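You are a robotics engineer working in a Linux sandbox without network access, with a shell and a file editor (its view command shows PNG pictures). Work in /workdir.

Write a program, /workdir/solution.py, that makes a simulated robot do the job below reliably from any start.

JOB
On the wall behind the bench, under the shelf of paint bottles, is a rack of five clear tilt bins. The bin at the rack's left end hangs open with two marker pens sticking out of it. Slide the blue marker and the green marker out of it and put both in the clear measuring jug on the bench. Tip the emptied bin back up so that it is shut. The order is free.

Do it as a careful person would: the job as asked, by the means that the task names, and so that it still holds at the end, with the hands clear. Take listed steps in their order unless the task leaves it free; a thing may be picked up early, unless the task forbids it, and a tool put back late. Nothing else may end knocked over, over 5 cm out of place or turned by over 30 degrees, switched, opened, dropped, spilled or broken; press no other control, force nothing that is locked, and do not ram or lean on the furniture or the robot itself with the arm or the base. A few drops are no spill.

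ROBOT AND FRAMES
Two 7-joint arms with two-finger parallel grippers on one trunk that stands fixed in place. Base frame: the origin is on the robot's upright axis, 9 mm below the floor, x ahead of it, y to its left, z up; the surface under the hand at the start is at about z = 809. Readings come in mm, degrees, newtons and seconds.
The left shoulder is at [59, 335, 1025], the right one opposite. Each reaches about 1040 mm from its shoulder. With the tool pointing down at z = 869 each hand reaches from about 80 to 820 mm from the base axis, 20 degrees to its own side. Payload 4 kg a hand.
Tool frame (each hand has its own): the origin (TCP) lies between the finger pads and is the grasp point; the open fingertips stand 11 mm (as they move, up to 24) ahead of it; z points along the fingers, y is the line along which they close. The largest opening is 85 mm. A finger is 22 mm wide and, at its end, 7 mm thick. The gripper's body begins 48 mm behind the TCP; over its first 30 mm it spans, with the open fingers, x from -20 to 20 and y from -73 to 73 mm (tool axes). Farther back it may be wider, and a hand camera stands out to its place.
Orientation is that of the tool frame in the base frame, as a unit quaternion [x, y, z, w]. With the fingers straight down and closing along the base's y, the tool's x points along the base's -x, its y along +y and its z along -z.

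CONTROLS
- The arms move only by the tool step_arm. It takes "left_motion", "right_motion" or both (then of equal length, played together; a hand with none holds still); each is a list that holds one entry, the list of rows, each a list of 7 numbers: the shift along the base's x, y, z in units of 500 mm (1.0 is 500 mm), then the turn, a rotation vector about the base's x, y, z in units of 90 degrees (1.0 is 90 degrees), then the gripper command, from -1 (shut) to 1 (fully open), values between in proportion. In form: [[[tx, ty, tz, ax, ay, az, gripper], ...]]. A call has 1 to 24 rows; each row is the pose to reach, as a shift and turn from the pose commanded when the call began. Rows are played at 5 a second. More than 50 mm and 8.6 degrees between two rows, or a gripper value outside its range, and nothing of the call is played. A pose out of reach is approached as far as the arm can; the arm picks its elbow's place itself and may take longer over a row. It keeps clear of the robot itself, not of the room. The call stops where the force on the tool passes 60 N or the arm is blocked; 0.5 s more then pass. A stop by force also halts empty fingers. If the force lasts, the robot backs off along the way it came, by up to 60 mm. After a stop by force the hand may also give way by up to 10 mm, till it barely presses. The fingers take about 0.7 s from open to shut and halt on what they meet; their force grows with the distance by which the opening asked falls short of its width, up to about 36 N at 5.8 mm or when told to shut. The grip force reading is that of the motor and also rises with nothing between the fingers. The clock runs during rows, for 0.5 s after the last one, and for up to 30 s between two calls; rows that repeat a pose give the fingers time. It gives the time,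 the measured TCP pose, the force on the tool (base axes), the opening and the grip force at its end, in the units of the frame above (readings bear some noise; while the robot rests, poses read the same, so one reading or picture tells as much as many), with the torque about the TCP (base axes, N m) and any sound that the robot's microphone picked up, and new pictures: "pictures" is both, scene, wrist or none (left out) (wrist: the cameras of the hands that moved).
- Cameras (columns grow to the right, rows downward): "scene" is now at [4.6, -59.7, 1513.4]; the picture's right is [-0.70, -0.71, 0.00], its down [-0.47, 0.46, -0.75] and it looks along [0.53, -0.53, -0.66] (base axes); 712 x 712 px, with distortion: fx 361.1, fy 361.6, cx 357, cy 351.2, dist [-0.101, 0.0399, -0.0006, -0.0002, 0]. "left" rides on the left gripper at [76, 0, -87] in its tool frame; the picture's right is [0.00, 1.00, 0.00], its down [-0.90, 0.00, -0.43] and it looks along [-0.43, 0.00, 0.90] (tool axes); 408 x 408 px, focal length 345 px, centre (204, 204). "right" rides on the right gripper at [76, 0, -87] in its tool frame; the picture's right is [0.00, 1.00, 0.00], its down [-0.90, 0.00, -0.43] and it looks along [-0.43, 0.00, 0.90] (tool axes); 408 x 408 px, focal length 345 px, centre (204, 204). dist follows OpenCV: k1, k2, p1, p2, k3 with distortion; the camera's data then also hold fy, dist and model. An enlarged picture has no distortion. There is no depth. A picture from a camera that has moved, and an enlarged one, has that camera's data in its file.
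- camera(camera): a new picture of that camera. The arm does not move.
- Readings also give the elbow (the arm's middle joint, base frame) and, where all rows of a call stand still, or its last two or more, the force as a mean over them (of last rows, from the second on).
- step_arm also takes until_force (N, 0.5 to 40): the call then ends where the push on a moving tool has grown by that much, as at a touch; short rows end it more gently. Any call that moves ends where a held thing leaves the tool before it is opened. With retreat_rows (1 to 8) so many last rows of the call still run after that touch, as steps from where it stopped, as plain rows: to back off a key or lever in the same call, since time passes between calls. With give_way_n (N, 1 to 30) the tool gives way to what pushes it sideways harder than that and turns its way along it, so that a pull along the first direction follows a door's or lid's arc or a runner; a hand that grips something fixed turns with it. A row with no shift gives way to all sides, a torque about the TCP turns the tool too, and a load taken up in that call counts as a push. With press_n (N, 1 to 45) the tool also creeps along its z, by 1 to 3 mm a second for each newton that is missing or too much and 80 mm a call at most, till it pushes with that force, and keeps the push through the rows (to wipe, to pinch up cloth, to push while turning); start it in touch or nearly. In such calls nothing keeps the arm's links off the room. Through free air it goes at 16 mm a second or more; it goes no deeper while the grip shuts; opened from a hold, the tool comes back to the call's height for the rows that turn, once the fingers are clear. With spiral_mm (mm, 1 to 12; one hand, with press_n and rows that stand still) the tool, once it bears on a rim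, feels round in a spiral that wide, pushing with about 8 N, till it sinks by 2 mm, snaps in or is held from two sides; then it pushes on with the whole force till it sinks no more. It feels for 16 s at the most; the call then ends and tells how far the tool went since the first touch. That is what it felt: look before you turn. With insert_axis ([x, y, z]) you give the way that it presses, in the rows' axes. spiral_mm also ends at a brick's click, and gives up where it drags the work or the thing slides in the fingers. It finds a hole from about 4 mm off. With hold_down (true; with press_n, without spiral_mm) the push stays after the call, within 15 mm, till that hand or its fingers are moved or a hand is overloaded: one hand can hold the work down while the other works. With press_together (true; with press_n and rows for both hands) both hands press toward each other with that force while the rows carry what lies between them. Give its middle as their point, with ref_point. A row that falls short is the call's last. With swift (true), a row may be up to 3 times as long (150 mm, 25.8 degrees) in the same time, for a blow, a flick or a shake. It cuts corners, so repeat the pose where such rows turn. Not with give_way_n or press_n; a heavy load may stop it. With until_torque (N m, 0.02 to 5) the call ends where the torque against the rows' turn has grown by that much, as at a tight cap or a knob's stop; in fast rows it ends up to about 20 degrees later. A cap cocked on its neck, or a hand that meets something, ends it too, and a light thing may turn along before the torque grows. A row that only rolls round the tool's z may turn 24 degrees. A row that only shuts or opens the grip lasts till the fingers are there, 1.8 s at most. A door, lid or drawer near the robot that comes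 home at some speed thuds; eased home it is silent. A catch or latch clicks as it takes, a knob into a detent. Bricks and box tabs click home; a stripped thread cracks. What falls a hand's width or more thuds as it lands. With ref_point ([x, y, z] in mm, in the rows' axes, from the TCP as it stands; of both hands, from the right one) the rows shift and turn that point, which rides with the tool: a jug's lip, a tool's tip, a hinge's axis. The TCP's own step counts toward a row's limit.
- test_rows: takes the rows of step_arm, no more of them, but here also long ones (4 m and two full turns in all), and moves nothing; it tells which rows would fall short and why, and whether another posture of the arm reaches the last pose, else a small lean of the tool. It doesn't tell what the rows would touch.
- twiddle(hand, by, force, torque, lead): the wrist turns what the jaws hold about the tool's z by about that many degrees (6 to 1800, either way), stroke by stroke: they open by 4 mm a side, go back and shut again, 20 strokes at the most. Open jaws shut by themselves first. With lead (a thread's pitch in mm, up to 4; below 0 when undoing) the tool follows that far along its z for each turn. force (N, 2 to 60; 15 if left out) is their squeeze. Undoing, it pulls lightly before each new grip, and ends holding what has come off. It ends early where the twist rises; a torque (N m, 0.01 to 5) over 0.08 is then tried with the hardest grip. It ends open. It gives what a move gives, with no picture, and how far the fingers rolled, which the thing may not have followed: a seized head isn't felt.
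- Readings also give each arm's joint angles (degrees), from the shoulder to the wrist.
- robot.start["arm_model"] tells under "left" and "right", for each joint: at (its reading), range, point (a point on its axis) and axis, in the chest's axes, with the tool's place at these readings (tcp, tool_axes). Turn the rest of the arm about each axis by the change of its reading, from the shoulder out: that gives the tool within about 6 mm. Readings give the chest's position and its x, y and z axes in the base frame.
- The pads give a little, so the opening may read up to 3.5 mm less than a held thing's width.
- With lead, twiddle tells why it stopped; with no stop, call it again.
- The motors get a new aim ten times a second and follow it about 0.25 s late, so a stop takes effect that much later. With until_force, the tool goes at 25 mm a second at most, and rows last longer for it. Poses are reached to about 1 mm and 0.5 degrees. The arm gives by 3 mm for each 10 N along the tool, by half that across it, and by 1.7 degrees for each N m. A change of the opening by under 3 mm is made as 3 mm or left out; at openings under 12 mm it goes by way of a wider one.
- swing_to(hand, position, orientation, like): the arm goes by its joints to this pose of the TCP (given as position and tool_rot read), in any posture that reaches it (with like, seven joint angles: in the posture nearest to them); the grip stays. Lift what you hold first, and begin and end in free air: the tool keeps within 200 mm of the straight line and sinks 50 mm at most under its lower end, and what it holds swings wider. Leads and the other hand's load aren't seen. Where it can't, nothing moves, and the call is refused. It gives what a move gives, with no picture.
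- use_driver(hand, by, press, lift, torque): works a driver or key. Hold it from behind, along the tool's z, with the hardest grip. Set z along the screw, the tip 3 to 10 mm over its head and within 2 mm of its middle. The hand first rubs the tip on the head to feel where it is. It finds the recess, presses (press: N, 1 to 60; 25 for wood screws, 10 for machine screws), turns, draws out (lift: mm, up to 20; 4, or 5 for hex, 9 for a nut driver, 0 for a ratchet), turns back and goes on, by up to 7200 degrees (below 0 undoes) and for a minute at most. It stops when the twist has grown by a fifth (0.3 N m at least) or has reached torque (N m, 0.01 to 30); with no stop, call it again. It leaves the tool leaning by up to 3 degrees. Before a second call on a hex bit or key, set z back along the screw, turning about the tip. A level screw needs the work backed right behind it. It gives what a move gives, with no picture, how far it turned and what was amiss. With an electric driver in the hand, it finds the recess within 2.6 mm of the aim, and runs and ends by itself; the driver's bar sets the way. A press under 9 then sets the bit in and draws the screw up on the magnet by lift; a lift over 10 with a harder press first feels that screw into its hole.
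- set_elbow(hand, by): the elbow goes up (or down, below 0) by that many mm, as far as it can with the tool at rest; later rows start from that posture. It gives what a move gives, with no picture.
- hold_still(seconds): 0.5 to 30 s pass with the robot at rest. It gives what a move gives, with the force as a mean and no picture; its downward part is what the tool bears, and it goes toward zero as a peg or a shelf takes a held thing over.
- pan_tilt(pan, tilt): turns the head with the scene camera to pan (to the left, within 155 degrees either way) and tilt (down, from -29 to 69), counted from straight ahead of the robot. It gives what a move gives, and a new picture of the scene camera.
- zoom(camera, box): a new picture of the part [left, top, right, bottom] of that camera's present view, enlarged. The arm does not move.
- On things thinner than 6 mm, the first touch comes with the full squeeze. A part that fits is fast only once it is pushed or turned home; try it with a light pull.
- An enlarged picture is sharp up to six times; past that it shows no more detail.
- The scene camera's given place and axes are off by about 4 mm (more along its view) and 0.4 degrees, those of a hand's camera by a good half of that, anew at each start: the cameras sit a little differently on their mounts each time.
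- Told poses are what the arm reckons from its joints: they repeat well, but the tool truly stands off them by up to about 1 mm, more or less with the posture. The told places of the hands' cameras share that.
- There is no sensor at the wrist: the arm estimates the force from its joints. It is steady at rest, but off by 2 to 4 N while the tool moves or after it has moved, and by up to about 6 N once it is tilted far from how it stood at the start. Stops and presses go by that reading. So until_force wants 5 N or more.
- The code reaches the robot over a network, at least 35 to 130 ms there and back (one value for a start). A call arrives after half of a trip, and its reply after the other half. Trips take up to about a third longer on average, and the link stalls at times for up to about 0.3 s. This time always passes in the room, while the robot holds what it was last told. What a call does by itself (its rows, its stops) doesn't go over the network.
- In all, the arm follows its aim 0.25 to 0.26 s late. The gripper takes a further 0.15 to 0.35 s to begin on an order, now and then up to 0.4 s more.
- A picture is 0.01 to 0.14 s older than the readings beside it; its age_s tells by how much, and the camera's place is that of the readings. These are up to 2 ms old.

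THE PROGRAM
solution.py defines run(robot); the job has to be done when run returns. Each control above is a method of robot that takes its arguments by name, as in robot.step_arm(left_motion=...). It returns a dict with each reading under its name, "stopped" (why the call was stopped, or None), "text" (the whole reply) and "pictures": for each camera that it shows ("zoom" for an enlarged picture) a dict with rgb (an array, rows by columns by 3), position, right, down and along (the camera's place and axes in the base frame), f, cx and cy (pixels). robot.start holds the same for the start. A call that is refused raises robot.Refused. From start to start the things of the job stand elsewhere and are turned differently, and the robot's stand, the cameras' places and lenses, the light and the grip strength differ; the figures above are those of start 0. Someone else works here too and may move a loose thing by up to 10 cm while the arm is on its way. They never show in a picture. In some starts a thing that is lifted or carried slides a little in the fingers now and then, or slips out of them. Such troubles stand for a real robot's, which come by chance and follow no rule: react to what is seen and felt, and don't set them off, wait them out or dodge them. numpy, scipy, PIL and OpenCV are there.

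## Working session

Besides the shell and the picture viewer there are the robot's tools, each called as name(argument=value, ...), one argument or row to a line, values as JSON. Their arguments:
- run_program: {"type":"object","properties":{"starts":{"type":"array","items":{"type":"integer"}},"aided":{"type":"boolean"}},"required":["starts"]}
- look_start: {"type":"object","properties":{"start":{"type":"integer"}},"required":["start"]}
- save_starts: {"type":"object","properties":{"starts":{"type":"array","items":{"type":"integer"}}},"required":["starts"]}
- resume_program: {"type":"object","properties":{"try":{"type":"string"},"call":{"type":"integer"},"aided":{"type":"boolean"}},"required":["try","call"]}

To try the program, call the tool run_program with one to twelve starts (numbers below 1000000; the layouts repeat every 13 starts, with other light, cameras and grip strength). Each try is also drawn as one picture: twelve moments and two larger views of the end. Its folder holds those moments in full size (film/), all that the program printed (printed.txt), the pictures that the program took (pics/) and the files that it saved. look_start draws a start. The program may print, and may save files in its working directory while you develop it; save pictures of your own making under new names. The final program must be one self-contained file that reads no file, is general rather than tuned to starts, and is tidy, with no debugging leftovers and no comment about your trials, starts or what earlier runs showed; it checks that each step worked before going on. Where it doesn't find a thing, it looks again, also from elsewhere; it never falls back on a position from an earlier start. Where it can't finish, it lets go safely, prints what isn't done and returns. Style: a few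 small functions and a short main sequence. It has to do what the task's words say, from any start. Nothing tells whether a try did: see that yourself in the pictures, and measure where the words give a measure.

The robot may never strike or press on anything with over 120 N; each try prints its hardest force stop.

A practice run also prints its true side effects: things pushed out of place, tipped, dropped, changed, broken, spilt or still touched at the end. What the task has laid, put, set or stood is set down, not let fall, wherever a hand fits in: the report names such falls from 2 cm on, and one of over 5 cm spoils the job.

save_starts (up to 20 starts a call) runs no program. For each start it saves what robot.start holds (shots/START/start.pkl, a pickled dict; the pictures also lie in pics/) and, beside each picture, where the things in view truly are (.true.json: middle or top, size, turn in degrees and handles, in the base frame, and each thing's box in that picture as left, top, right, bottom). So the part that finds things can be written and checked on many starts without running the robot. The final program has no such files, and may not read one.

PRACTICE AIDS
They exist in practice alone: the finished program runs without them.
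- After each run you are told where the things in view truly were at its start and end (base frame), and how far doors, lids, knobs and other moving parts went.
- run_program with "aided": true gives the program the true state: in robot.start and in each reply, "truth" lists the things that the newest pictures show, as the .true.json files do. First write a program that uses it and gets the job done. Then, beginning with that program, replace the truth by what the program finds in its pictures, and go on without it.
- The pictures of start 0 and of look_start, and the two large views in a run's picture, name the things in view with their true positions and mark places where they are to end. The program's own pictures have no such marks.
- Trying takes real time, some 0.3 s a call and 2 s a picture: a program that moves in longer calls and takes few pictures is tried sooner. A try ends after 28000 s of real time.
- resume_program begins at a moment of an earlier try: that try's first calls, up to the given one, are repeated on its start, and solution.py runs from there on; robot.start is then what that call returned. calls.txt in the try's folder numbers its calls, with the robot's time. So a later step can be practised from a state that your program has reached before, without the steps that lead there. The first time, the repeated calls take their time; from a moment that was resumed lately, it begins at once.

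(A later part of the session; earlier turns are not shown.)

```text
truly, at the start (base frame, mm): marker pen middle [857.0, -336.0, 1162.0], turned -4.0 degrees; measuring jug middle [515.0, -335.0, 866.0], turned -5.0 degrees; marker pen middle [854.0, -386.0, 1162.0], turned -4.0 degrees; first confetti bin middle [891.0, -364.0, 1141.0], turned to 38.0 degrees (shut 0.0, open 38.0); drying cabinet door middle [642.0, -449.0, 914.0], turned to 0.0 degrees (shut 0.0, open 115.0); coaster blank middle [470.0, 318.0, 795.0], turned -7.0 degrees; coaster blank middle [481.0, 468.0, 795.0], turned -3.0 degrees; misprinted card middle [436.0, -160.0, 794.0], turned -94.0 degrees; wet watercolor card middle [411.0, -500.0, 794.0], turned -94.0 degrees; misprinted card middle [457.0, 139.0, 794.0], turned -94.0 degrees; drying cabinet start key middle [634.0, -633.0, 893.0], slid to -0.0 (shut 0.0, open 4.0); mug press clamp lever middle [819.0, -133.0, 968.0], turned to 0.0 degrees (shut 0.0, open 50.0); drying cabinet middle [778.0, -493.0, 913.0], turned -94.0 degrees; first mica bin middle [910.0, -490.0, 1135.0], turned to -0.0 degrees (shut 0.0, open 38.0); mica jar middle [921.0, -466.0, 1126.0], turned -111.0 degrees; mug press power switch middle [811.0, -177.0, 850.0], turned to -0.0 degrees (shut 0.0, open 40.0)
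truly, at the end (base frame, mm): marker pen middle [491.0, -323.0, 861.0], turned 7.0 degrees; measuring jug middle [515.0, -335.0, 866.0], turned -5.0 degrees; marker pen middle [484.0, -345.0, 867.0], turned -3.0 degrees; first confetti bin middle [919.0, -366.0, 1135.0], turned to -0.0 degrees (shut 0.0, open 38.0); glitter jar middle [917.0, -363.0, 1378.0], turned -109.0 degrees; mica jar middle [921.0, -466.0, 1126.0], turned -111.0 degrees; glitter jar middle [911.0, -426.0, 1378.0], turned -114.0 degrees; first mica bin middle [910.0, -490.0, 1135.0], turned to -0.0 degrees (shut 0.0, open 38.0); mica jar middle [917.0, -516.0, 1126.0], turned -97.0 degrees; glitter jar middle [909.0, -489.0, 1378.0], turned -106.0 degrees; acrylic paint bottle middle [925.0, -257.0, 1403.0], turned -93.0 degrees; acrylic paint bottle middle [927.0, -213.0, 1403.0], turned -82.0 degrees; glitter jar middle [903.0, -550.0, 1378.0], turned -98.0 degrees; flock jar middle [912.0, -591.0, 1126.0], turned -102.0 degrees; acrylic paint bottle middle [931.0, -166.0, 1403.0], turned -100.0 degrees; drying cabinet door middle [642.0, -449.0, 914.0], turned to 0.0 degrees (shut 0.0, open 115.0)
truly, parts that move: first confetti bin turns from 0 (shut) to 38 (open) degrees: 38 at the start, -0 to 38 on the way, -0 at the end; drying cabinet door turns from 0 (shut) to 115 (open) degrees: 0 at the start, 0 to 0 on the way, 0 at the end; drying cabinet start key slides from 0 (shut) to 4 (open) mm: -0 at the start, -0 to -0 on the way, -0 at the end; mug press clamp lever turns from 0 (shut) to 50 (open) degrees: 0 at the start, 0 to 0 on the way, 0 at the end; first mica bin turns from 0 (shut) to 38 (open) degrees: -0 at the start, -0 to -0 on the way, -0 at the end; mug press power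 switch turns from 0 (shut) to 40 (open) degrees: -0 at the start, -0 to -0 on the way, -0 at the end; first flock bin turns from 0 (shut) to 38 (open) degrees: -0 at the start, -0 to -0 on the way, -0 at the end

start 55: the program ran to its end; ended at 141 s after 86 calls; force stops 0; side effects: none; picture: runs/019_start55/film.png
truly, at the start (base frame, mm): marker pen middle [795.0, 54.0, 1178.0], turned 3.0 degrees; measuring jug middle [410.0, -5.0, 882.0], turned 75.0 degrees; marker pen middle [798.0, 4.0, 1178.0], turned 3.0 degrees; first confetti bin middle [832.0, 31.0, 1157.0], turned to 38.0 degrees (shut 0.0, open 38.0); drying cabinet start key middle [612.0, -270.0, 909.0], slid to -0.0 (shut 0.0, open 4.0); wrapped mug blank middle [345.0, 343.0, 857.0], turned -87.0 degrees; drying cabinet door middle [596.0, -86.0, 930.0], turned to 0.0 degrees (shut 0.0, open 115.0); misprinted card middle [337.0, 473.0, 810.0], turned -87.0 degrees; filled resin mold middle [391.0, -456.0, 815.0], turned 3.0 degrees; misprinted card middle [354.0, 173.0, 810.0], turned -87.0 degrees; drying cabinet middle [737.0, -113.0, 929.0], turned -87.0 degrees; wet watercolor card middle [374.0, -166.0, 810.0], turned -87.0 degrees; resin lamp start key middle [750.0, -515.0, 903.0], slid to -0.0 (shut 0.0, open 4.0); first sand bin middle [882.0, -342.0, 1151.0], turned to -0.0 degrees (shut 0.0, open 38.0); sand jar middle [890.0, -317.0, 1142.0], turned -89.0 degrees; mug press clamp lever middle [730.0, 250.0, 984.0], turned to 0.0 degrees (shut 0.0, open 50.0)
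truly, at the end (base frame, mm): marker pen middle [403.0, -14.0, 878.0], turned 58.0 degrees; measuring jug middle [410.0, -5.0, 882.0], turned 75.0 degrees; marker pen middle [400.0, -32.0, 880.0], turned 53.0 degrees; first confetti bin middle [861.0, 32.0, 1151.0], turned to -0.0 degrees (shut 0.0, open 38.0); glitter jar middle [858.0, 34.0, 1394.0], turned -102.0 degrees; glitter jar middle [860.0, -28.0, 1394.0], turned -107.0 degrees; mica jar middle [875.0, -67.0, 1142.0], turned -103.0 degrees; first mica bin middle [868.0, -93.0, 1151.0], turned to -0.0 degrees (shut 0.0, open 38.0); acrylic paint bottle middle [852.0, 141.0, 1419.0], turned -86.0 degrees; mica jar middle [878.0, -117.0, 1142.0], turned -90.0 degrees; glitter jar middle [866.0, -91.0, 1394.0], turned -98.0 degrees; acrylic paint bottle middle [849.0, 185.0, 1419.0], turned -75.0 degrees; glitter jar middle [869.0, -152.0, 1394.0], turned -91.0 degrees; acrylic paint bottle middle [846.0, 232.0, 1419.0], turned -92.0 degrees; drying cabinet door middle [596.0, -86.0, 930.0], turned to 0.0 degrees (shut 0.0, open 115.0); flock jar middle [883.0, -192.0, 1142.0], turned -94.0 degrees
truly, parts that move: first confetti bin turns from 0 (shut) to 38 (open) degrees: 38 at the start, -0 to 38 on the way, -0 at the end; drying cabinet start key slides from 0 (shut) to 4 (open) mm: -0 at the start, -0 to -0 on the way, -0 at the end; drying cabinet door turns from 0 (shut) to 115 (open) degrees: 0 at the start, 0 to 0 on the way, 0 at the end; resin lamp start key slides from 0 (shut) to 4 (open) mm: -0 at the start, -0 to -0 on the way, -0 at the end; first sand bin turns from 0 (shut) to 38 (open) degrees: -0 at the start, -0 to -0 on the way, -0 at the end; mug press clamp lever turns from 0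 (shut) to 50 (open) degrees: 0 at the start, 0 to 0 on the way, 0 at the end; first flock bin turns from 0 (shut) to 38 (open) degrees: -0 at the start, -0 to -0 on the way, -0 at the end; first mica bin turns from 0 (shut) to 38 (open) degrees: -0 at the start, -0 to -0 on the way, -0 at the end
```

```bash
cd /workdir && cat main.py
```

```text
"""Moves the blue and the green marker from the open tilt bin to the jug, then shuts the bin.

Lengths are in mm and angles in degrees. Image points are complex numbers, column + row * 1j.
"""
from collections import namedtuple
from contextlib import suppress
from itertools import combinations, product

import cv2
import numpy as np
from scipy import ndimage
from scipy.spatial.transform import Rotation

UP = np.array([0.0, 0.0, 1.0])
OPEN = 85
CAP_TINT = {"blue": 0.22 + 0.115j, "green": 0.36 - 0.64j}  # log(G / R) + log(B / G) * 1j
CAP_HEIGHT = 1218    # of the markers' upper caps, roughly: enough to aim the hand's camera
BIN_SLOPE = 38       # of the open bin's front, from upright
BENCH = -304         # heights over the bin's hinge
CABINET_TOP = -64
JUG_FLOOR = (49, 4)  # radius and height
JUG_RIM = (59, 144)
FURNITURE = {        # boxes in the rack's frame, by two corners
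    "cabinet": ((-50, -99, BENCH), (325, 257, CABINET_TOP)),
    "door handle": ((210, 257, -250), (260, 295, -115)),
    "mug press": ((-380, -99, BENCH), (-170, 200, -70)),
    "rack": ((-65, -99, 0), (565, 25, 125)),
    "open bin": ((-58, 0, 40), (58, 95, 135)),
    "shelf": ((-999, -99, 237), (999, 40, 999)),
    "wall": ((-999, -99, BENCH), (999, -90, 999)),
}
# Balls in the tool's frame, by centre and radius: fingers, knuckles, body, camera, wrist.
HAND_SHAPE = np.array([(0, 24, 5, 14), (0, -24, 5, 14), (0, 42, -50, 22), (0, -42, -50, 22), (0, 0, -100, 40),
                       (-45, 0, -85, 26), (78, 0, -100, 26), (0, 0, -190, 50), (0, 0, -300, 70)])

# A marker is taken at pos and rot; the hand comes from, and leaves by, pos + way. tip is its far end.
Grasp = namedtuple("Grasp", "pos rot way tip")


class Failed(Exception):
    """The job cannot go on."""


class Slipped(Exception):
    """The marker is not between the fingers. The hand is in free air."""


# ---------------------------------------------------------------- geometry

def length(v):
    return np.linalg.norm(v, axis=-1)


def heading(yaw):
    return np.array([np.cos(np.radians(yaw)), np.sin(np.radians(yaw)), 0.0])


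def bearing(v):
    return np.degrees(np.arctan2(v[1], v[0]))


def tool(yaw, tilt):
    """The fingers tilted from straight down toward the heading, with the camera on that side."""
    return Rotation.from_euler("ZYZ", [yaw, 180 - tilt, 180], degrees=True)


class Rack:
    """A frame (right, out, up) on the open bin's hinge, from the upper caps of the markers in it."""

    def __init__(self, blue, green):
        middle = (blue + green) / 2
        self.yaw = max(bearing(green - blue) + np.array([90, -90]), key=lambda yaw: heading(yaw) @ middle)
        self.right, self.out = heading(self.yaw - 90), -heading(self.yaw)
        self.hinge = middle - self.on_front(BIN_SLOPE, 142.5, -8)

    def at(self, right, out, up):
        return self.hinge + right * self.right + out * self.out + up * UP

    def local(self, points):
        return (points - self.hinge) @ np.c_[self.right, self.out, UP]

    def on_front(self, angle, along, off=0):
        """From the hinge to a point by the bin's front, when the bin is open by that angle."""
        sin, cos = np.sin(np.radians(angle)), np.cos(np.radians(angle))
        return (along * sin + off * cos) * self.out + (along * cos - off * sin) * UP

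    def settled(self, cap):
        """A cap that is seen at about the level of the bench or the cabinet's top rests on it."""
        drop = min(self.local(cap)[2] - 9 - np.array([BENCH, CABINET_TOP]), key=abs)
        return cap - drop * UP if abs(drop) < 14 else cap

    def skew(self, hand):
        """How far a hand turns from facing the wall, to reach the bin from far to one side."""
        return np.interp(self.local(hand.shoulder)[0], [-500, -220, 220, 500], [-15, 0, 0, 15])


def clearance(rack, pos, rot, jug=None):
    """The least room between the hand and the furniture, and the jug if that is given."""
    centres = pos + rot.apply(HAND_SHAPE[:, :3])
    local = rack.local(centres)
    gaps = [length(local - local.clip(*box)) for box in FURNITURE.values()]
    if jug is not None:
        beyond = np.c_[length((centres - jug)[:, :2]), centres[:, 2] - jug[2]] - JUG_RIM
        gaps.append(length(beyond.clip(0)))
    return (np.array(gaps) - HAND_SHAPE[:, 3]).min()


# ---------------------------------------------------------------- vision

def project(pic, points):
    seen = points - pic["position"]
    flat = (seen @ pic["right"] + 1j * (seen @ pic["down"])) / np.maximum(seen @ pic["along"], 1)
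    return pic["cx"] - 0.5 + 1j * (pic["cy"] - 0.5) + pic["f"] * flat


def tint(pic):
    """Each pixel's colour without its brightness, balanced on the coolest pale surfaces."""
    rgb = cv2.GaussianBlur(pic["rgb"].astype(np.float32), (0, 0), 1.2).transpose(2, 0, 1)
    r, g, b = np.log(rgb + 8)
    tints = (g - r) + 1j * (b - g)
    pale = ndimage.uniform_filter(tints, 9)[::4, ::4]
    pale = pale[abs(pale) < 0.3]
    white = pale[np.argsort(pale.real + pale.imag)][int(0.85 * pale.size):int(0.97 * pale.size)]
    tints -= white.mean() if white.size else 0
    red_burnt, _, blue_burnt = rgb > 246
    return np.select([red_burnt, blue_burnt], [0, tints.real * (1 + 0.5j)], tints)


def cap_rays(pic, colour):
    """For each patch of the caps' colour: its ray, and its size at a depth of 1."""
    likeness = tint(pic) / CAP_TINT[colour]
    mask = (likeness.real > 0.55) & (likeness.real < 2) & (abs(np.angle(likeness)) < 0.5)
    mask = cv2.morphologyEx(mask.astype(np.uint8), cv2.MORPH_OPEN, np.ones((3, 3)))
    _, _, stats, centres = cv2.connectedComponentsWithStats(mask)
    axes = np.array([pic["right"], pic["down"]]) / pic["f"]
    return [(pic["along"] + (centre + 0.5 - [pic["cx"], pic["cy"]]) @ axes, np.sqrt(area) / pic["f"])
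            for centre, area in zip(centres[1:], stats[1:, cv2.CC_STAT_AREA]) if area >= 20]


def caps_in_stereo(pics, colour):
    """The middles of the caps of that colour that both pictures show, the highest first."""
    eyes = np.array([pic["position"] for pic in pics])
    caps = []
    for (ray0, size0), (ray1, size1) in product(*(cap_rays(pic, colour) for pic in pics)):
        depths = np.linalg.lstsq(np.c_[ray0, -ray1], eyes[1] - eyes[0], rcond=None)[0]
        ends, sizes = eyes + depths[:, None] * [ray0, ray1], depths * [size0, size1]
        if length(ends[0] - ends[1]) < 6 and 10 < min(sizes) and max(sizes) < 28:
            caps.append(ends.mean(axis=0))
    return sorted(caps, key=lambda cap: -cap[2])


def marker_among(caps):
    """Two of the caps that are as far apart as a marker's, or None."""
    return next((pair for pair in combinations(caps, 2) if 105 < length(pair[0] - pair[1]) < 140), None)


def rack_in_scene(pic):
    """The rack, roughly, from a blue and a green cap side by side; None if they don't show."""
    drop = CAP_HEIGHT - pic["position"][2]
    blue, green = ([pic["position"] + ray * drop / ray[2] for ray, size in cap_rays(pic, colour)
                    if ray[2] < -0.2 and 14 < size * drop / ray[2] < 26] for colour in CAP_TINT)
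    return next((Rack(b, g) for b, g in product(blue, green) if 35 < length(b - g) < 70), None)


def edge_field(pic, faint):
    """Edge directions as doubled angles, for either the faint edges of clear plastic or bold ones."""
    image = cv2.GaussianBlur(np.log(pic["rgb"].astype(np.float32) + 25), (0, 0), 0.9)
    slope = cv2.Sobel(image, -1, 1, 0) + 1j * cv2.Sobel(image, -1, 0, 1)
    field = ndimage.gaussian_filter((slope ** 2).sum(axis=2), 1)
    energy = ndimage.gaussian_filter((abs(slope) ** 2).sum(axis=2), 1) + 1e-6
    if faint:
        return field / (energy + 1.5 * np.median(energy)) / (1 + energy ** 2)
    return field / (energy + 1)


def edge_match(pic, field, lines):
    """How well each line of points runs along the picture's edges, from -1 to 1."""
    points = project(pic, lines)
    steps = np.diff(points)
    middles = points[..., 1:] - steps / 2
    edges = ndimage.map_coordinates(field, [middles.imag, middles.real], order=1)
    return (-edges * np.conj(steps / (abs(steps) + 1e-9)) ** 2).real.mean(axis=-1)


def jug_in(pic, near, reach, least):
    """The middle of the jug's base, where its floor and rim fit clearly best and well enough; or None."""
    grid = np.arange(-reach, reach + 1, 2.5)
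    places = near + np.array(list(product(grid, grid, [0])))
    circle = np.array([heading(yaw) for yaw in range(0, 361, 9)])
    field = edge_field(pic, faint=True)
    floor, rim = (edge_match(pic, field, places[:, None] + radius * circle + height * UP).clip(0)
                  for radius, height in (JUG_FLOOR, JUG_RIM))
    scores = np.sqrt(floor * rim)
    best = places[scores.argmax()]
    rival = scores[length(places - best) > 20].max()
    return best if scores.max() > max(least, 1.3 * rival) else None


def handle_angle(pic, rack):
    """About how far the bin is open, from where on its arc the white handle stands out."""
    light = np.log(cv2.blur(pic["rgb"].mean(axis=2), (3, 3)) + 8)
    angles = range(-6, BIN_SLOPE + 5, 2)

    def brightness(rights):
        points = project(pic, np.array([[rack.at(right, 0, 0) + rack.on_front(angle, 101, 20)
                                         for right in rights] for angle in angles]))
        return ndimage.map_coordinates(light, [points.imag, points.real], order=1).mean(axis=1)

    return angles[np.argmax(brightness(range(-24, 25, 4)) - brightness((-44, -40, 40, 44)))]


# ---------------------------------------------------------------- the arm

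class Hand:
    def __init__(self, robot, side):
        self.robot, self.side, self.reply = robot, side, robot.start
        self.sign = 1 if side == "left" else -1
        self.shoulder = np.array([59.0, 335.0 * self.sign, 1025.0])
        self.opening = OPEN
        self.camera_error = np.zeros(3)

    @property
    def pos(self):
        return np.array(self.reply[self.side + "_position"])

    @property
    def rot(self):
        return Rotation.from_quat(self.reply[self.side + "_tool_rot"])

    def holds(self):
        return self.opening == 0 and 12 < self.reply[self.side + "_finger_gap"] < 24

    def is_at(self, pos, rot):
        return length(pos - self.pos) < 8 and np.degrees((rot * self.rot.inv()).magnitude()) < 4

    def motion(self, poses):
        rows = [[*(pos - self.pos) / 500, *(rot * self.rot.inv()).as_rotvec(degrees=True) / 90,
                 2 * self.opening / OPEN - 1] for pos, rot in poses]
        return {self.side + "_motion": [np.array(rows).tolist()]}

    def play(self, poses, **options):
        """Goes through the poses; tells whether something stopped the hand."""
        self.reply = self.robot.step_arm(**self.motion(poses), **options)
        return bool(self.reply["stopped"])

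    def glide(self, pos, rot, step, **options):
        """Goes straight toward the pose; tells whether something stopped the hand."""
        for _ in range(4):
            shift, turn = pos - self.pos, (rot * self.rot.inv()).as_rotvec()
            count = int(max(length(shift) / step, np.degrees(length(turn)) / 7)) + 1
            stopped = self.play([(self.pos + part * shift, Rotation.from_rotvec(part * turn) * self.rot)
                                 for part in np.arange(1, count + 1)[:24] / count], **options)
            if stopped or count <= 24:
                break
        return stopped

    def swing(self, pos, rot):
        """Goes to the pose by the joints, into a posture with the elbow up and leaning toward it."""
        posture = [-bearing(pos - self.shoulder), 20, 0, 80, 0, 60, 0]
        self.reply = self.robot.swing_to(hand=self.side, position=pos.tolist(),
                                         orientation=rot.as_quat().tolist(), like=posture)

    def move(self, pos, rot, step=40):
        """Reaches the pose through free air, with whatever the hand holds, or raises."""
        held = self.holds()
        stopped = self.glide(pos, rot, step)
        if held and not self.holds():
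            self.glide(pos, rot, step)
        elif not stopped and not self.is_at(pos, rot):
            self.swing(pos, rot)
        if held and not self.holds():
            raise Slipped
        if not self.is_at(pos, rot):
            raise Failed("the hand's way is blocked")

    def ready_for(self, *poses):
        """Whether the hand can pass through the poses, if need be from a new posture at the first."""
        verdict = self.robot.test_rows(**self.motion(poses))["text"]
        if "short" in verdict and "no clear posture" not in verdict:
            with suppress(self.robot.Refused):
                self.swing(*poses[0])
                verdict = self.robot.test_rows(**self.motion(poses))["text"]
        return "short" not in verdict

    def grip(self, opening):
        self.opening = opening
        self.play([(self.pos, self.rot)] * 2)

    def look(self):
        pic = self.robot.camera(camera=self.side)["pictures"][self.side]
        return dict(pic, position=pic["position"] - self.rot.apply(self.camera_error))

    def look_from(self, pos, rot):
        """A picture from the pose, or from as near to it as the arm comes."""
        with suppress(self.robot.Refused):
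            self.move(pos, rot)
        return self.look()

    def look_twice(self, pos, rot):
        """Two pictures with open fingers, from either side of the pose."""
        self.opening = OPEN
        return [self.look_from(pos + rot.apply([0, aside, 0]), rot) for aside in (-35, 35)]

    def calibrate(self, pic):
        """Finds how the camera sits on its mount from where it sees the open fingers."""
        corners = [(11, 49.5, -15), (10, 49.5, 10), (10, 42.5, 10), (-10, 42.5, 10), (-11, 42.5, -15)]
        outline = np.concatenate([np.linspace(a, b, 8, endpoint=False) for a, b in zip(corners, corners[1:])])
        errors = np.array(list(product(range(-9, 10), range(-9, 10), range(-13, 14))), float)
        field = edge_field(pic, faint=False)
        origins = self.pos + self.rot.apply(errors)[:, None]
        scores = sum(edge_match(pic, field, origins + self.rot.apply(outline * [1, k, 1])) for k in (-1, 1))
        self.camera_error = errors[scores.argmax()]

    def easy_yaw(self, point, yaw):
        """The heading nearest to yaw at which the wrist is comfortable over the point."""
        def strain(turn):
            wrist = (point - 164 * heading(yaw + turn) - self.shoulder)[:2]
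            return abs(turn) + 3 * max(0, 250 - length(wrist), length(wrist) - 480) - 0.05 * wrist[0]

        return yaw + min(range(-90, 91, 10), key=strain)


# ---------------------------------------------------------------- finding things

def before_bin(hand, rack, back, up, tilt):
    """A pose that faces the bin's mouth from that far back and that high over the hinge."""
    yaw = rack.yaw + rack.skew(hand)
    return rack.at(0, 80, up) - back * heading(yaw), tool(yaw, tilt)


def over_bench(hand, rack, point, height):
    """A pose that high over the bench, clear of the rack, that looks down on the point."""
    right, out, _ = rack.local(point)
    above = rack.at(right, max(out, 210), BENCH + height)
    yaw = hand.easy_yaw(above, rack.yaw)
    return above - 70 * heading(yaw), tool(yaw, 32)


def spot_rack(robot, hands):
    """Takes the arms out of the head's view and looks round for the two markers."""
    pan = robot.start["head pan, tilt"][0]
    aside, ahead = (75, 420, 20), (0, 500, 10)
    for yaw, reach, tilt in (aside, ahead) if abs(pan) < 65 else (ahead, aside):
        for hand in [hand for hand in hands if hand.sign * pan > -30]:
            with suppress(robot.Refused):
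                hand.swing(hand.shoulder + reach * heading(hand.sign * yaw) + 150 * UP, tool(hand.sign * yaw, tilt))
        for turn in (0, -30, 30):
            robot.pan_tilt(pan=pan + turn, tilt=25)
            rack = rack_in_scene(robot.zoom(camera="scene", box=[186, 166, 526, 506])["pictures"]["zoom"])
            if rack:
                return rack
    raise Failed("the bin with the markers is not in sight")


def caps_in_bin(hand, rack, colours):
    """By colour, the upper cap of each of those markers that sticks out of the bin."""
    found = {}
    for view in ((85, 175, 52), (110, 140, 65), (60, 190, 45)):
        missing = [colour for colour in colours if colour not in found]
        if not missing:
            break
        pics = hand.look_twice(*before_bin(hand, rack, *view))
        found.update({colour: cap for colour in missing for cap in caps_in_stereo(pics, colour)[:1]
                      if np.all(abs(rack.local(cap) - [0, 80, 117]) < [85, 75, 30])})
    return found


def find_rack(robot):
    """The hand that is to do the job, and the rack as that hand's camera measures it."""
    hands = [Hand(robot, side) for side in ("left", "right")]
    rough = spot_rack(robot, hands)
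    hand = min(hands, key=lambda hand: length(hand.shoulder - rough.at(0, 300, 0)))
    hand.calibrate(hand.look_from(*before_bin(hand, rough, 120, 175, 52)))
    caps = caps_in_bin(hand, rough, CAP_TINT)
    if len(caps) < 2:
        raise Failed("the hand's camera does not see both markers")
    return hand, Rack(**caps)


def find_jug(hand, rack):
    for right, out in ((-60, 380), (-180, 400), (80, 400), (-60, 460), (-300, 380), (200, 380)):
        point = rack.at(right, out, BENCH)
        jug = jug_in(hand.look_from(*over_bench(hand, rack, point, 410)), point, 220, 0.33)
        if jug is not None:
            return jug
    raise Failed("the jug is not in sight")


def follow_jug(hand, rack, jug):
    """Updates jug in place, till a look from close by shows it where it was last seen."""
    for _ in range(6):
        seen = jug_in(hand.look_from(*over_bench(hand, rack, jug, 330)), jug, 130, 0.26)
        steady = seen is not None and length(seen - jug) < 8
        jug[:] = find_jug(hand, rack) if seen is None else seen
        if steady:
            return
    raise Failed("the jug cannot be made out")


def jug_has_gone(hand, jug):
    """Whether the jug is missing from under the lowered hand. Only a camera that looks down can tell."""
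    pic = hand.look()
    return pic["along"][2] < -0.9 and jug_in(pic, jug, 25, 0.16) is None


def is_in_jug(hand, rack, jug, colour):
    for height in (330, 280):
        caps = caps_in_stereo(hand.look_twice(*over_bench(hand, rack, jug, height)), colour)
        follow_jug(hand, rack, jug)
        if any(z < JUG_RIM[1] + 6 and np.hypot(x, y) < JUG_FLOOR[0] + z / 8
               for x, y, z in (cap - jug for cap in caps)):
            return True
    return False


def find_fallen(hand, rack, colour):
    """The two caps of a marker that lies on the cabinet or the bench, or None."""
    caps = []
    for right, out in product((0, -170, 170, -340, 340), (210, 430)):
        view = over_bench(hand, rack, rack.at(right, out, BENCH), 440)
        caps += caps_in_stereo(hand.look_twice(*view), colour)
        if marker_among(caps):
            middle = np.mean(marker_among(caps), axis=0)
            view = over_bench(hand, rack, middle, 300 if rack.local(middle)[1] > 260 else 440)
            caps = caps_in_stereo(hand.look_twice(*view), colour) + caps
            return marker_among([rack.settled(cap) for cap in caps])
    return None


# ---------------------------------------------------------------- choosing poses

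def grasp_in_bin(hand, rack, cap):
    axis = rack.on_front(BIN_SLOPE, 1)
    rot = Rotation.from_rotvec(2 * rack.skew(hand) * axis, degrees=True) * tool(rack.yaw, 60)
    grasp = Grasp(cap - 9 * axis, rot, 130 * axis, cap - 142 * axis)
    return grasp if hand.ready_for((grasp.pos + grasp.way, rot), (grasp.pos, rot)) else None


def grasp_fallen(hand, rack, jug, caps):
    """A slanted fingertip hold on one cap, such that the hand can later stand the marker up."""
    from_wall = max(0, 160 - min(rack.local(cap)[1] for cap in caps))
    for room, tilt, (near, far) in product((12, 0), (50, 35, 20), (caps, caps[::-1])):
        axis = (far - near) / length(far - near)
        rot = tool(bearing(axis), tilt + np.degrees(np.arcsin(axis[2])))
        pos = near + 7 * axis - 14 * UP - rot.apply([-11, 0, 24])
        way = max(140, 20 - rack.local(pos)[2]) * UP + from_wall * rack.out
        free = all(clearance(rack, place, rot, jug) > room for place in np.linspace(pos + 20 * UP, pos + way, 9))
        if free and axis[2] < 0.2 and hand.ready_for((pos + way, rot), (pos, rot)):
            return Grasp(pos, rot, way, far + 15 * axis)
    return None


def choose_grasp(hand, rack, jug, colour):
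    """How to take that marker from the bin, or else from where it has fallen; None if it can't be."""
    in_bin = caps_in_bin(hand, rack, [colour])
    if in_bin:
        return grasp_in_bin(hand, rack, in_bin[colour])
    caps = find_fallen(hand, rack, colour)
    return caps and grasp_fallen(hand, rack, jug, caps)


def standing_pose(hand, rack, jug, tip, ahead, right):
    """A pose in which the held marker stands nearly upright at that spot of the jug's floor."""
    slant = np.degrees(np.arctan2(-tip[0], tip[2]))
    lean = np.clip(32 - slant, -19, 19)
    ahead, right = np.sign(lean) * ahead + 0.4 * lean, right * (1 - abs(lean) / 40)
    for yaw in hand.easy_yaw(jug, rack.yaw) + np.array([0, 30, -30, 60, -60, 90, -90, 120, -120]):
        rot = tool(yaw, slant + lean)
        pos = jug + ahead * heading(yaw) + right * heading(yaw - 90) + JUG_FLOOR[1] * UP - rot.apply(tip)
        if clearance(rack, pos, rot) > 10 and hand.ready_for((pos + 170 * UP, rot), (pos, rot)):
            return pos, rot
    raise Failed("the jug is out of reach")


# ---------------------------------------------------------------- the steps

def take(hand, grasp):
    """Grips the marker and draws it clear; gives its far end in the tool's frame."""
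    pos, rot, way, tip = grasp
    hand.opening = 40
    hand.move(pos + way, rot)
    if hand.glide(pos, rot, 10, until_force=7):
        hand.glide(hand.pos + 2 * way / length(way), rot, 10)
    if length(hand.pos - pos) < 15:
        hand.grip(0)
    tip = hand.rot.inv().apply(tip - hand.pos)
    hand.move(pos + way, rot, step=20)
    if not hand.holds():
        raise Slipped
    return tip


def put_back(hand, grasp):
    """Sets a held marker down where it was taken, and lets go."""
    pos, rot, way, _ = grasp
    with suppress(Failed, Slipped, hand.robot.Refused):
        hand.glide(np.r_[hand.pos[:2], max(hand.pos[2], (pos + way)[2])], hand.rot, 20)
        hand.move(pos + way, rot)
        hand.glide(pos, rot, 10, until_force=7)
        hand.grip(40)
        hand.move(pos + way, rot)


def stand_in_jug(hand, rack, jug, tip, side):
    """Lowers the marker till it stands on the jug's floor, and only then lets go."""
    hand.move(*over_bench(hand, rack, jug, 410))
    for ahead, right, slack in ((18, 20, 10), (11, 28, 18), (24, 0, 25), (18, -20, 30)):
        follow_jug(hand, rack, jug)
        pos, rot = standing_pose(hand, rack, jug, tip, ahead, side * right)
        hand.move(pos + 170 * UP, rot)
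        touched = hand.holds() and hand.glide(pos - 20 * UP, rot, 10, until_force=6)
        if touched and hand.holds() and hand.pos[2] < pos[2] + slack and not jug_has_gone(hand, jug):
            hand.grip(32)
        hand.move(pos + 170 * UP, rot, step=25)
        if not hand.holds():
            return
    raise Failed("the marker does not go down into the jug")


def move_marker(hand, rack, jug, colour):
    """Brings one marker to the jug, taking it up again if it slips; tells whether it is there."""
    for _ in range(5):
        grasp = choose_grasp(hand, rack, jug, colour)
        if not grasp:
            break
        try:
            with suppress(Slipped):
                stand_in_jug(hand, rack, jug, take(hand, grasp), side=-1 if colour == "blue" else 1)
        finally:
            if hand.holds():
                put_back(hand, grasp)
        if is_in_jug(hand, rack, jug, colour):
            return True
    return False


def shut_bin(hand, rack):
    """Pushes the bin's front along its arc to its stop; tells whether it is felt and seen to be shut."""
    view = before_bin(hand, rack, 110, 130, 70)
    rot = tool(rack.yaw + rack.skew(hand), 65)
    hinge = rack.hinge - rot.apply([11, 0, 24])  # where the TCP is when the fingertips are on the hinge
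    arc = [hinge + rack.on_front(angle, 75, 2) for angle in np.linspace(BIN_SLOPE + 4, -12, 24)]
    for force in (15, 26, 38):
        hand.grip(0)
        hand.ready_for(view, (arc[0], rot), (arc[-1], rot))
        hand.move(arc[0] + 50 * rack.out - 5 * UP, rot)
        hand.move(arc[0] + 20 * rack.out - 5 * UP, rot)
        home = hand.play([(pos, rot) for pos in arc], until_force=force) and (hand.pos - hinge) @ rack.out < 8
        hand.glide(hand.pos + 60 * rack.out, rot, 30)
        if handle_angle(hand.look_from(*view), rack) <= 2 and home:
            return True
    return False


def run(robot):
    to_move, shut = list(CAP_TINT), False
    try:
        hand, rack = find_rack(robot)
        jug = find_jug(hand, rack)
        for colour in CAP_TINT:
            if move_marker(hand, rack, jug, colour):
                to_move.remove(colour)
        shut = not caps_in_bin(hand, rack, to_move) and shut_bin(hand, rack)
    except (Failed, robot.Refused) as reason:
        print(f"Stopped: {reason}.")
    for colour in to_move:
        print(f"Not done: the {colour} marker is not in the jug.")
    if not shut:
        print("Not done: the bin is not shut.")
```

```bash
cd /workdir && cat wrap.py && for s in 48; do cut -c1-220 runs/019_start$s/log.txt | tail -50; done
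```

```text
# ======== development wrapper
import pickle as _pk, time as _tm, functools as _ft
_log=open('log.txt','w'); _data=[]
np.set_printoptions(precision=1,suppress=True,linewidth=200)
def _p(*a): print(*a,file=_log,flush=True)
def _fmt(x):
    if isinstance(x,Rack): return f'Rack({x.hinge},{x.yaw:.1f})'
    if isinstance(x,Rotation): z=x.apply([0,0,1]); y=x.apply([0,1,0]); yw=bearing(y)+90; return f'tool({yw:.0f},{np.degrees(np.arctan2(z@heading(yw),-z[2])):.0f})'
    if isinstance(x,tuple): return '('+', '.join(map(_fmt,x))+')'
    if isinstance(x,Hand): return x.side+str(x.camera_error)
    return str(x)
def _trace(name):
    f=globals()[name]
    @_ft.wraps(f)
    def g(*a,**k):
        _data.append(dict(call='>'+name))
        try: r=f(*a,**k)
        except Exception as e: _p('  <',name,'raised',repr(e)); raise
        _p('  <',name,[x for x in a if isinstance(x,str)],_fmt(r)); return r
    globals()[name]=g
for _n in 'spot_rack find_rack caps_in_bin find_jug is_in_jug take stand_in_jug move_marker handle_angle shut_bin jug_in caps_in_stereo find_fallen grasp_fallen standing_pose put_back'.split():
    if _n in globals(): _trace(_n)
class _Spy:
    def __init__(s,r): s._r=r; s.start=r.start; s.Refused=r.Refused; s.n=0
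    def __getattr__(s,name):
        f=getattr(s._r,name)
        def g(**k):
            s.n+=1
            if '_before' in globals(): k=_before(s,name,k)
            try: r=f(**k)
            except s._r.Refused as e: _p(s.n,name,'REFUSED',e); raise
            h=k.get('hand') or ('left' if 'left_motion' in k else 'right' if 'right_motion' in k else None)
            if name=='test_rows': _p(s.n,name,r['text'])
            elif h: _p(s.n,name,h[0],len(k.get(h+'_motion',[[]])[0]),r['time_s'],np.array(r[h+'_position']),'J',np.array(r[h+'_joint angles']).astype(int),'F',r[h+'_ft_force'],'gap',r[h+'_finger_gap'],r.get('heard') or '',r['stopped'] or '')
            else: _p(s.n,name)
            if r.get('truth'): _p('   #',[(t['name'][:6],t['centre'],t.get('tilt',t.get('now')),t.get('yaw')) for t in r['truth'] if t['name'] in('marker pen','measuring jug','first confetti bin')])
            _data.append(dict(call=name,n=s.n,args=k,reply=r))
            return r
        return g
_run=run
def run(robot):
    t=_tm.process_time()
    try: _run(_Spy(robot))
    finally:
        _p('cpu',_tm.process_time()-t); _pk.dump(_data,open('data.pkl','wb'))
  < jug_in [] [486.5 213.  796.3]
49 test_rows every row is in reach
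  < standing_pose [] ([483.  198.3 931. ], tool(-9,32))
50 step_arm l 2 82.6 [ 483.9  198.1 1101.7] J [-59  -5 -73 105  -2  44  -5] F [-0.9, 1.3, -0.1] gap 17.6  
51 step_arm l 20 90.4 [483.4 199.  932. ] J [-13  15 -41 128  67  19 -75] F [-0.3, 0.1, 1.9] gap 17.6  stopped in row 19 (left hand): the force on the tool changed by as much as was asked; the commanded pose now lies on 
52 camera
  < jug_in [] [486.5 213.  796.3]
53 step_arm l 2 91.8 [483.2 198.5 932.1] J [-13  15 -41 128  67  19 -76] F [-0.2, 0.3, 1.4] gap 32.0  
54 step_arm l 7 94.1 [ 482.5  197.9 1101. ] J [ -73    8 -102  106   24   46  -29] F [-0.4, 1.5, 1.5] gap 32.0  
  < stand_in_jug [] None
55 step_arm l 3 95.3 [ 423.4  259.7 1126.8] J [ -92   25 -131  111   38   60  -39] F [0.0, 1.5, 0.2] gap 85.0  
56 camera
57 step_arm l 2 96.4 [ 411.8  189.1 1126. ] J [ -88   17 -133  109   35   59  -46] F [-0.5, 0.5, 0.7] gap 85.0  
58 camera
  < caps_in_stereo ['green'] [array([448.9, 198.5, 916.2]), array([522.7, 189.2, 789.3])]
59 step_arm l 1 97.2 [ 416.9  224.7 1125.9] J [ -90   21 -132  110   36   59  -42] F [-1.4, 1.4, 1.4] gap 85.0  
60 camera
  < jug_in [] [486.5 215.5 796.3]
  < is_in_jug ['green'] True
  < move_marker ['green'] True
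  < caps_in_bin [] {}
61 step_arm l 2 99.3 [ 417.   224.6 1126. ] J [ -90   21 -132  110   36   59  -43] F [-1.5, 1.4, 1.4] gap 0.0  
62 test_rows every row is in reach
63 step_arm l 9 101.8 [ 681.4   33.  1150.1] J [-112  -27 -128   95    0    3  -23] F [0.8, 2.8, 1.2] gap 0.0  
64 step_arm l 1 102.5 [ 709.4   27.9 1149.8] J [-118  -29 -134   90    0    5  -22] F [-1.0, 3.0, 2.0] gap 0.0  
65 step_arm l 24 108.3 [ 778.3   15.9 1176. ] J [-131  -33 -144   73   -3   13  -17] F [-3.7, 3.6, 1.3] gap 0.0 thud stopped in row 23 (left hand): the force on the tool changed by as much as was asked; the commanded pos
66 step_arm l 3 109.6 [ 719.6   25.3 1175.3] J [-120  -28 -135   85   -1    9  -20] F [-0.3, 2.4, 0.7] gap 0.0  
67 step_arm l 3 111.0 [ 619.2   43.  1230. ] J [ -86  -22 -103   98    2    7  -26] F [-0.2, 2.8, 0.5] gap 0.0  
68 camera
  < handle_angle [] 38
69 step_arm l 2 112.0 [ 619.3   42.9 1230.5] J [ -86  -22 -103   98    2    7  -26] F [-0.5, 2.4, 0.6] gap 0.0  
70 test_rows every row is in reach
71 step_arm l 3 113.3 [ 680.5   33.1 1149.8] J [-111  -27 -127   95    0    4  -23] F [0.7, 2.4, 0.0] gap 0.0  
72 step_arm l 1 114.1 [ 709.3   26.1 1149.9] J [-118  -29 -133   90   -1    5  -21] F [-0.9, 1.0, 0.8] gap 0.0  
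73 step_arm l 24 120.1 [ 778.5   16.5 1175.8] J [-133  -33 -148   73    4   14  -23] F [-4.5, 3.2, 1.0] gap 0.0  stopped in row 24 (left hand): the force on the tool changed by as much as was asked; the commanded pose no
74 step_arm l 3 121.4 [ 720.5   27.1 1176.9] J [-122  -27 -138   85    6    9  -25] F [0.2, 2.9, 1.0] gap 0.0  
75 step_arm l 3 122.5 [ 619.8   42.6 1230.1] J [ -87  -21 -105   99   10    7  -33] F [0.2, 2.3, 0.2] gap 0.0  
76 camera
  < handle_angle [] 38
77 step_arm l 2 123.6 [ 619.6   42.6 1230.2] J [ -87  -21 -105   99   10    7  -33] F [0.5, 2.5, 0.4] gap 0.0  
78 test_rows every row is in reach
79 step_arm l 3 124.8 [ 680.4   32.3 1149.2] J [-111  -27 -127   95    6    3  -30] F [-0.4, 3.1, 0.8] gap 0.0  
80 step_arm l 1 125.5 [ 709.5   27.4 1151.1] J [-119  -28 -135   90    5    5  -28] F [-1.2, 2.5, 0.9] gap 0.0  
81 step_arm l 24 131.5 [ 778.6   16.1 1174.7] J [-134  -33 -150   72    8   15  -26] F [-37.0, 13.1, 2.3] gap 0.0  
82 step_arm l 3 132.7 [ 734.4   23.8 1173.8] J [-126  -28 -142   83    9    9  -29] F [1.0, 2.8, 0.8] gap 0.0  
83 step_arm l 4 134.2 [ 619.6   42.5 1230.1] J [ -87  -21 -105   98   13    7  -36] F [0.6, 3.4, -0.5] gap 0.0  
84 camera
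  < handle_angle [] 38
  < shut_bin [] False
cpu 1.249822929
```

```bash
cd /workdir && cat v.py; python3 v.py 600 019_start48:68,84; for s in 49 55; do echo == $s; cut -c1-200 runs/019_start$s/log.txt | grep -v camera | grep -E '<|stopped|REFUSED|swing'; done
```

```text
import sys,pickle,glob; from mont import *
# v.py size run:n,n,n run:n ...
ims=[];lab=[]
for a in sys.argv[2:]:
    r,ns=a.split(':'); D=pickle.load(open(f'runs/{r}/data.pkl','rb'))
    for d in D:
        if 'n' in d and d['reply'].get('pictures') and (ns=='all' or str(d['n']) in ns.split(',')):
            for p in d['reply']['pictures'].values(): ims.append(p['rgb'][...,::-1].copy()); lab.append(f"{r[9:]}:{d['n']}")
sz=int(sys.argv[1]); mont(ims,min(len(ims),1640//sz),'tmp/m.png',sz,lab)
== 49
1 swing_to l 0 9.7 [ 167.8  740.7 1175. ] J [-72   0   3  85   0  73   0] F [1.1, -2.7, -1.3] gap 85.2  
2 swing_to r 0 19.2 [ 167.6 -740.7 1174.4] J [ 41 -37  63  87  49  94 -43] F [-0.1, 0.0, 1.1] gap 85.2  
  < spot_rack [] Rack([ 921.  -125.4 1100.8],0.2)
  < caps_in_stereo ['blue'] [array([ 839.9,  -93.6, 1221.8])]
  < caps_in_stereo ['green'] [array([ 838.2, -143.1, 1224.8])]
  < caps_in_bin [] {'blue': array([ 839.9,  -93.6, 1221.8]), 'green': array([ 838.2, -143.1, 1224.8])}
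  < find_rack [] (right[-2.  0.  1.], Rack([ 920.4 -121.2 1106. ],-2.0))
  < jug_in [] [ 575.3 -145.2  802. ]
  < find_jug [] [ 575.3 -145.2  802. ]
  < caps_in_stereo ['blue'] [array([ 839.9,  -93.7, 1222.1])]
  < caps_in_bin [] {'blue': array([ 839.9,  -93.7, 1222.1])}
  < take [] [-49.6  -0.5 123.3]
  < jug_in [] [ 575.3 -145.2  802. ]
  < standing_pose [] ([ 574.6 -130.7  936.9], tool(-2,32))
27 step_arm r 20 60.3 [ 575.2 -131.5  936.6] J [ 53  26  32 108   4  20 -33] F [0.4, -0.4, -0.6] gap 17.6  stopped in row 19 (right hand): the force on the tool changed by as much as was asked; the co
  < jug_in [] [ 575.3 -145.2  802. ]
  < stand_in_jug [] None
  < caps_in_stereo ['blue'] [array([ 533.6, -155.9,  925.7])]
  < jug_in [] [ 575.3 -147.7  802. ]
  < is_in_jug ['blue'] True
  < move_marker ['blue'] True
  < caps_in_stereo ['green'] [array([ 841.1, -143.8, 1220.2])]
  < caps_in_bin [] {'green': array([ 841.1, -143.8, 1220.2])}
  < take [] [-50.2   0.6 123.4]
  < jug_in [] [ 575.3 -145.2  802. ]
  < standing_pose [] ([ 573.9 -159.7  937.3], tool(-2,32))
51 step_arm r 19 94.4 [ 574.  -159.2  934.7] J [ 49  24  31 111   3  18 -29] F [-1.3, -1.2, -0.5] gap 17.6  stopped in row 19 (right hand): the force on the tool changed by as much as was asked; the c
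  < jug_in [] [ 575.3 -147.7  802. ]
  < stand_in_jug [] None
  < caps_in_stereo ['green'] [array([ 538.6, -171.4,  933.1])]
  < jug_in [] [ 575.3 -145.2  802. ]
  < is_in_jug ['green'] True
  < move_marker ['green'] True
  < caps_in_bin [] {}
65 step_arm r 24 112.0 [ 892.1 -121.4 1181. ] J [ 30  42  23  54  12  24 -31] F [-4.3, -2.4, -1.6] gap 0.0 thud stopped in row 22 (right hand): the force on the tool changed by as much as was asked; t
  < handle_angle [] 38
73 step_arm r 24 124.9 [ 892.  -120.8 1182.2] J [ 30  42  22  53  13  25 -32] F [-4.0, -2.7, -0.6] gap 0.0  stopped in row 24 (right hand): the force on the tool changed by as much as was asked; the c
  < handle_angle [] 38
81 step_arm r 24 137.9 [ 892.2 -119.7 1181.1] J [ 30  42  22  53  15  26 -33] F [-5.8, -2.2, -1.4] gap 0.0  stopped in row 24 (right hand): the force on the tool changed by as much as was asked; the c
  < handle_angle [] 0
  < shut_bin [] True
== 55
1 swing_to l 0 7.9 [ 167.8  740.7 1174.9] J [-99   1 -24  85   0  73   0] F [3.2, -2.8, 0.3] gap 85.0  
2 swing_to r 0 14.4 [ 166.8 -740.8 1174.8] J [ 41 -37  62  87  49  94 -43] F [2.1, 3.8, 0.4] gap 85.0  
  < spot_rack [] Rack([ 866.5   29.9 1100.8],2.8)
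  < caps_in_stereo ['blue'] [array([ 752. ,   51.1, 1232.8])]
  < caps_in_stereo ['green'] [array([ 757.8,    1.7, 1228.5])]
  < caps_in_bin [] {'blue': array([ 752. ,   51.1, 1232.8]), 'green': array([ 757.8,    1.7, 1228.5])}
  < find_rack [] (left[ 3.  1. -3.], Rack([ 835.8   35.8 1113.4],6.7))
  < jug_in [] [403.9 -16.2 809.4]
  < find_jug [] [403.9 -16.2 809.4]
  < caps_in_stereo ['blue'] [array([ 752.6,   51.6, 1231.9])]
  < caps_in_bin [] {'blue': array([ 752.6,   51.6, 1231.9])}
  < take [] [-50.2   1.2 122.7]
  < jug_in [] [403.9 -16.2 809.4]
  < standing_pose [] ([401.5  -0.1 944.1], tool(7,32))
27 step_arm l 20 53.3 [401.6   0.1 962.6] J [ -74  -35 -110  106  -12   38  -44] F [-0.3, -0.2, 2.1] gap 15.0  stopped in row 17 (left hand): the force on the tool changed by as much as was asked; the
  < jug_in [] [403.9 -18.7 809.4]
  < standing_pose [] ([393.8   2.6 944.1], tool(7,32))
33 step_arm l 20 59.5 [ 394.5    1.9 1093.3] J [ -66  -27 -100   92   -5   59  -45] F [0.7, -1.7, -0.6] gap 15.0  stopped in row 3 (left hand): the force on the tool changed by as much as was asked; t
  < jug_in [] [403.9 -18.7 809.4]
  < standing_pose [] ([409.2 -16.9 944.1], tool(7,32))
39 step_arm l 20 69.6 [408.9 -17.1 969.1] J [ -76  -35 -113  102  -10   40  -47] F [-0.2, 0.6, 2.1] gap 15.0  stopped in row 17 (left hand): the force on the tool changed by as much as was asked; the 
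  < jug_in [] [403.9 -16.2 809.4]
  < standing_pose [] ([405.  -30.1 944.1], tool(7,32))
45 step_arm l 19 80.8 [405.1 -30.8 969.3] J [ -77  -36 -116  100   -8   42  -50] F [-0.2, 0.4, 3.3] gap 15.0  stopped in row 16 (left hand): the force on the tool changed by as much as was asked; the 
  < jug_in [] [406.4 -18.7 809.4]
  < stand_in_jug [] None
  < caps_in_stereo ['blue'] [array([367.3,  -3.2, 928.8])]
  < jug_in [] [403.9 -18.7 809.4]
  < is_in_jug ['blue'] True
  < move_marker ['blue'] True
  < caps_in_stereo ['green'] [array([ 757.6,    2. , 1229.3])]
  < caps_in_bin [] {'green': array([ 757.6,    2. , 1229.3])}
  < take [] [-52.3  -4.1 125.3]
  < jug_in [] [403.9 -18.7 809.4]
  < standing_pose [] ([405.8 -38.1 947.4], tool(7,32))
69 step_arm l 20 118.7 [405.8 -38.1 946.3] J [ -80  -36 -121  101   -6   39  -53] F [-1.0, -0.1, 2.8] gap 15.0  stopped in row 19 (left hand): the force on the tool changed by as much as was asked; th
  < jug_in [] [406.4 -21.2 809.4]
  < stand_in_jug [] None
  < caps_in_stereo ['green'] [array([364.3, -24.6, 931.9]), array([439.9, -39.2, 820.9])]
  < jug_in [] [403.9 -18.7 809.4]
  < is_in_jug ['green'] True
  < move_marker ['green'] True
  < caps_in_bin [] {}
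83 step_arm l 24 138.6 [ 806.5   35.7 1188.2] J [-131  -38 -138   64    0   22  -26] F [-3.4, -0.7, 4.9] gap 0.0 thud stopped in row 22 (left hand): the force on the tool changed by as much as was ask
  < handle_angle [] 0
  < shut_bin [] True
```

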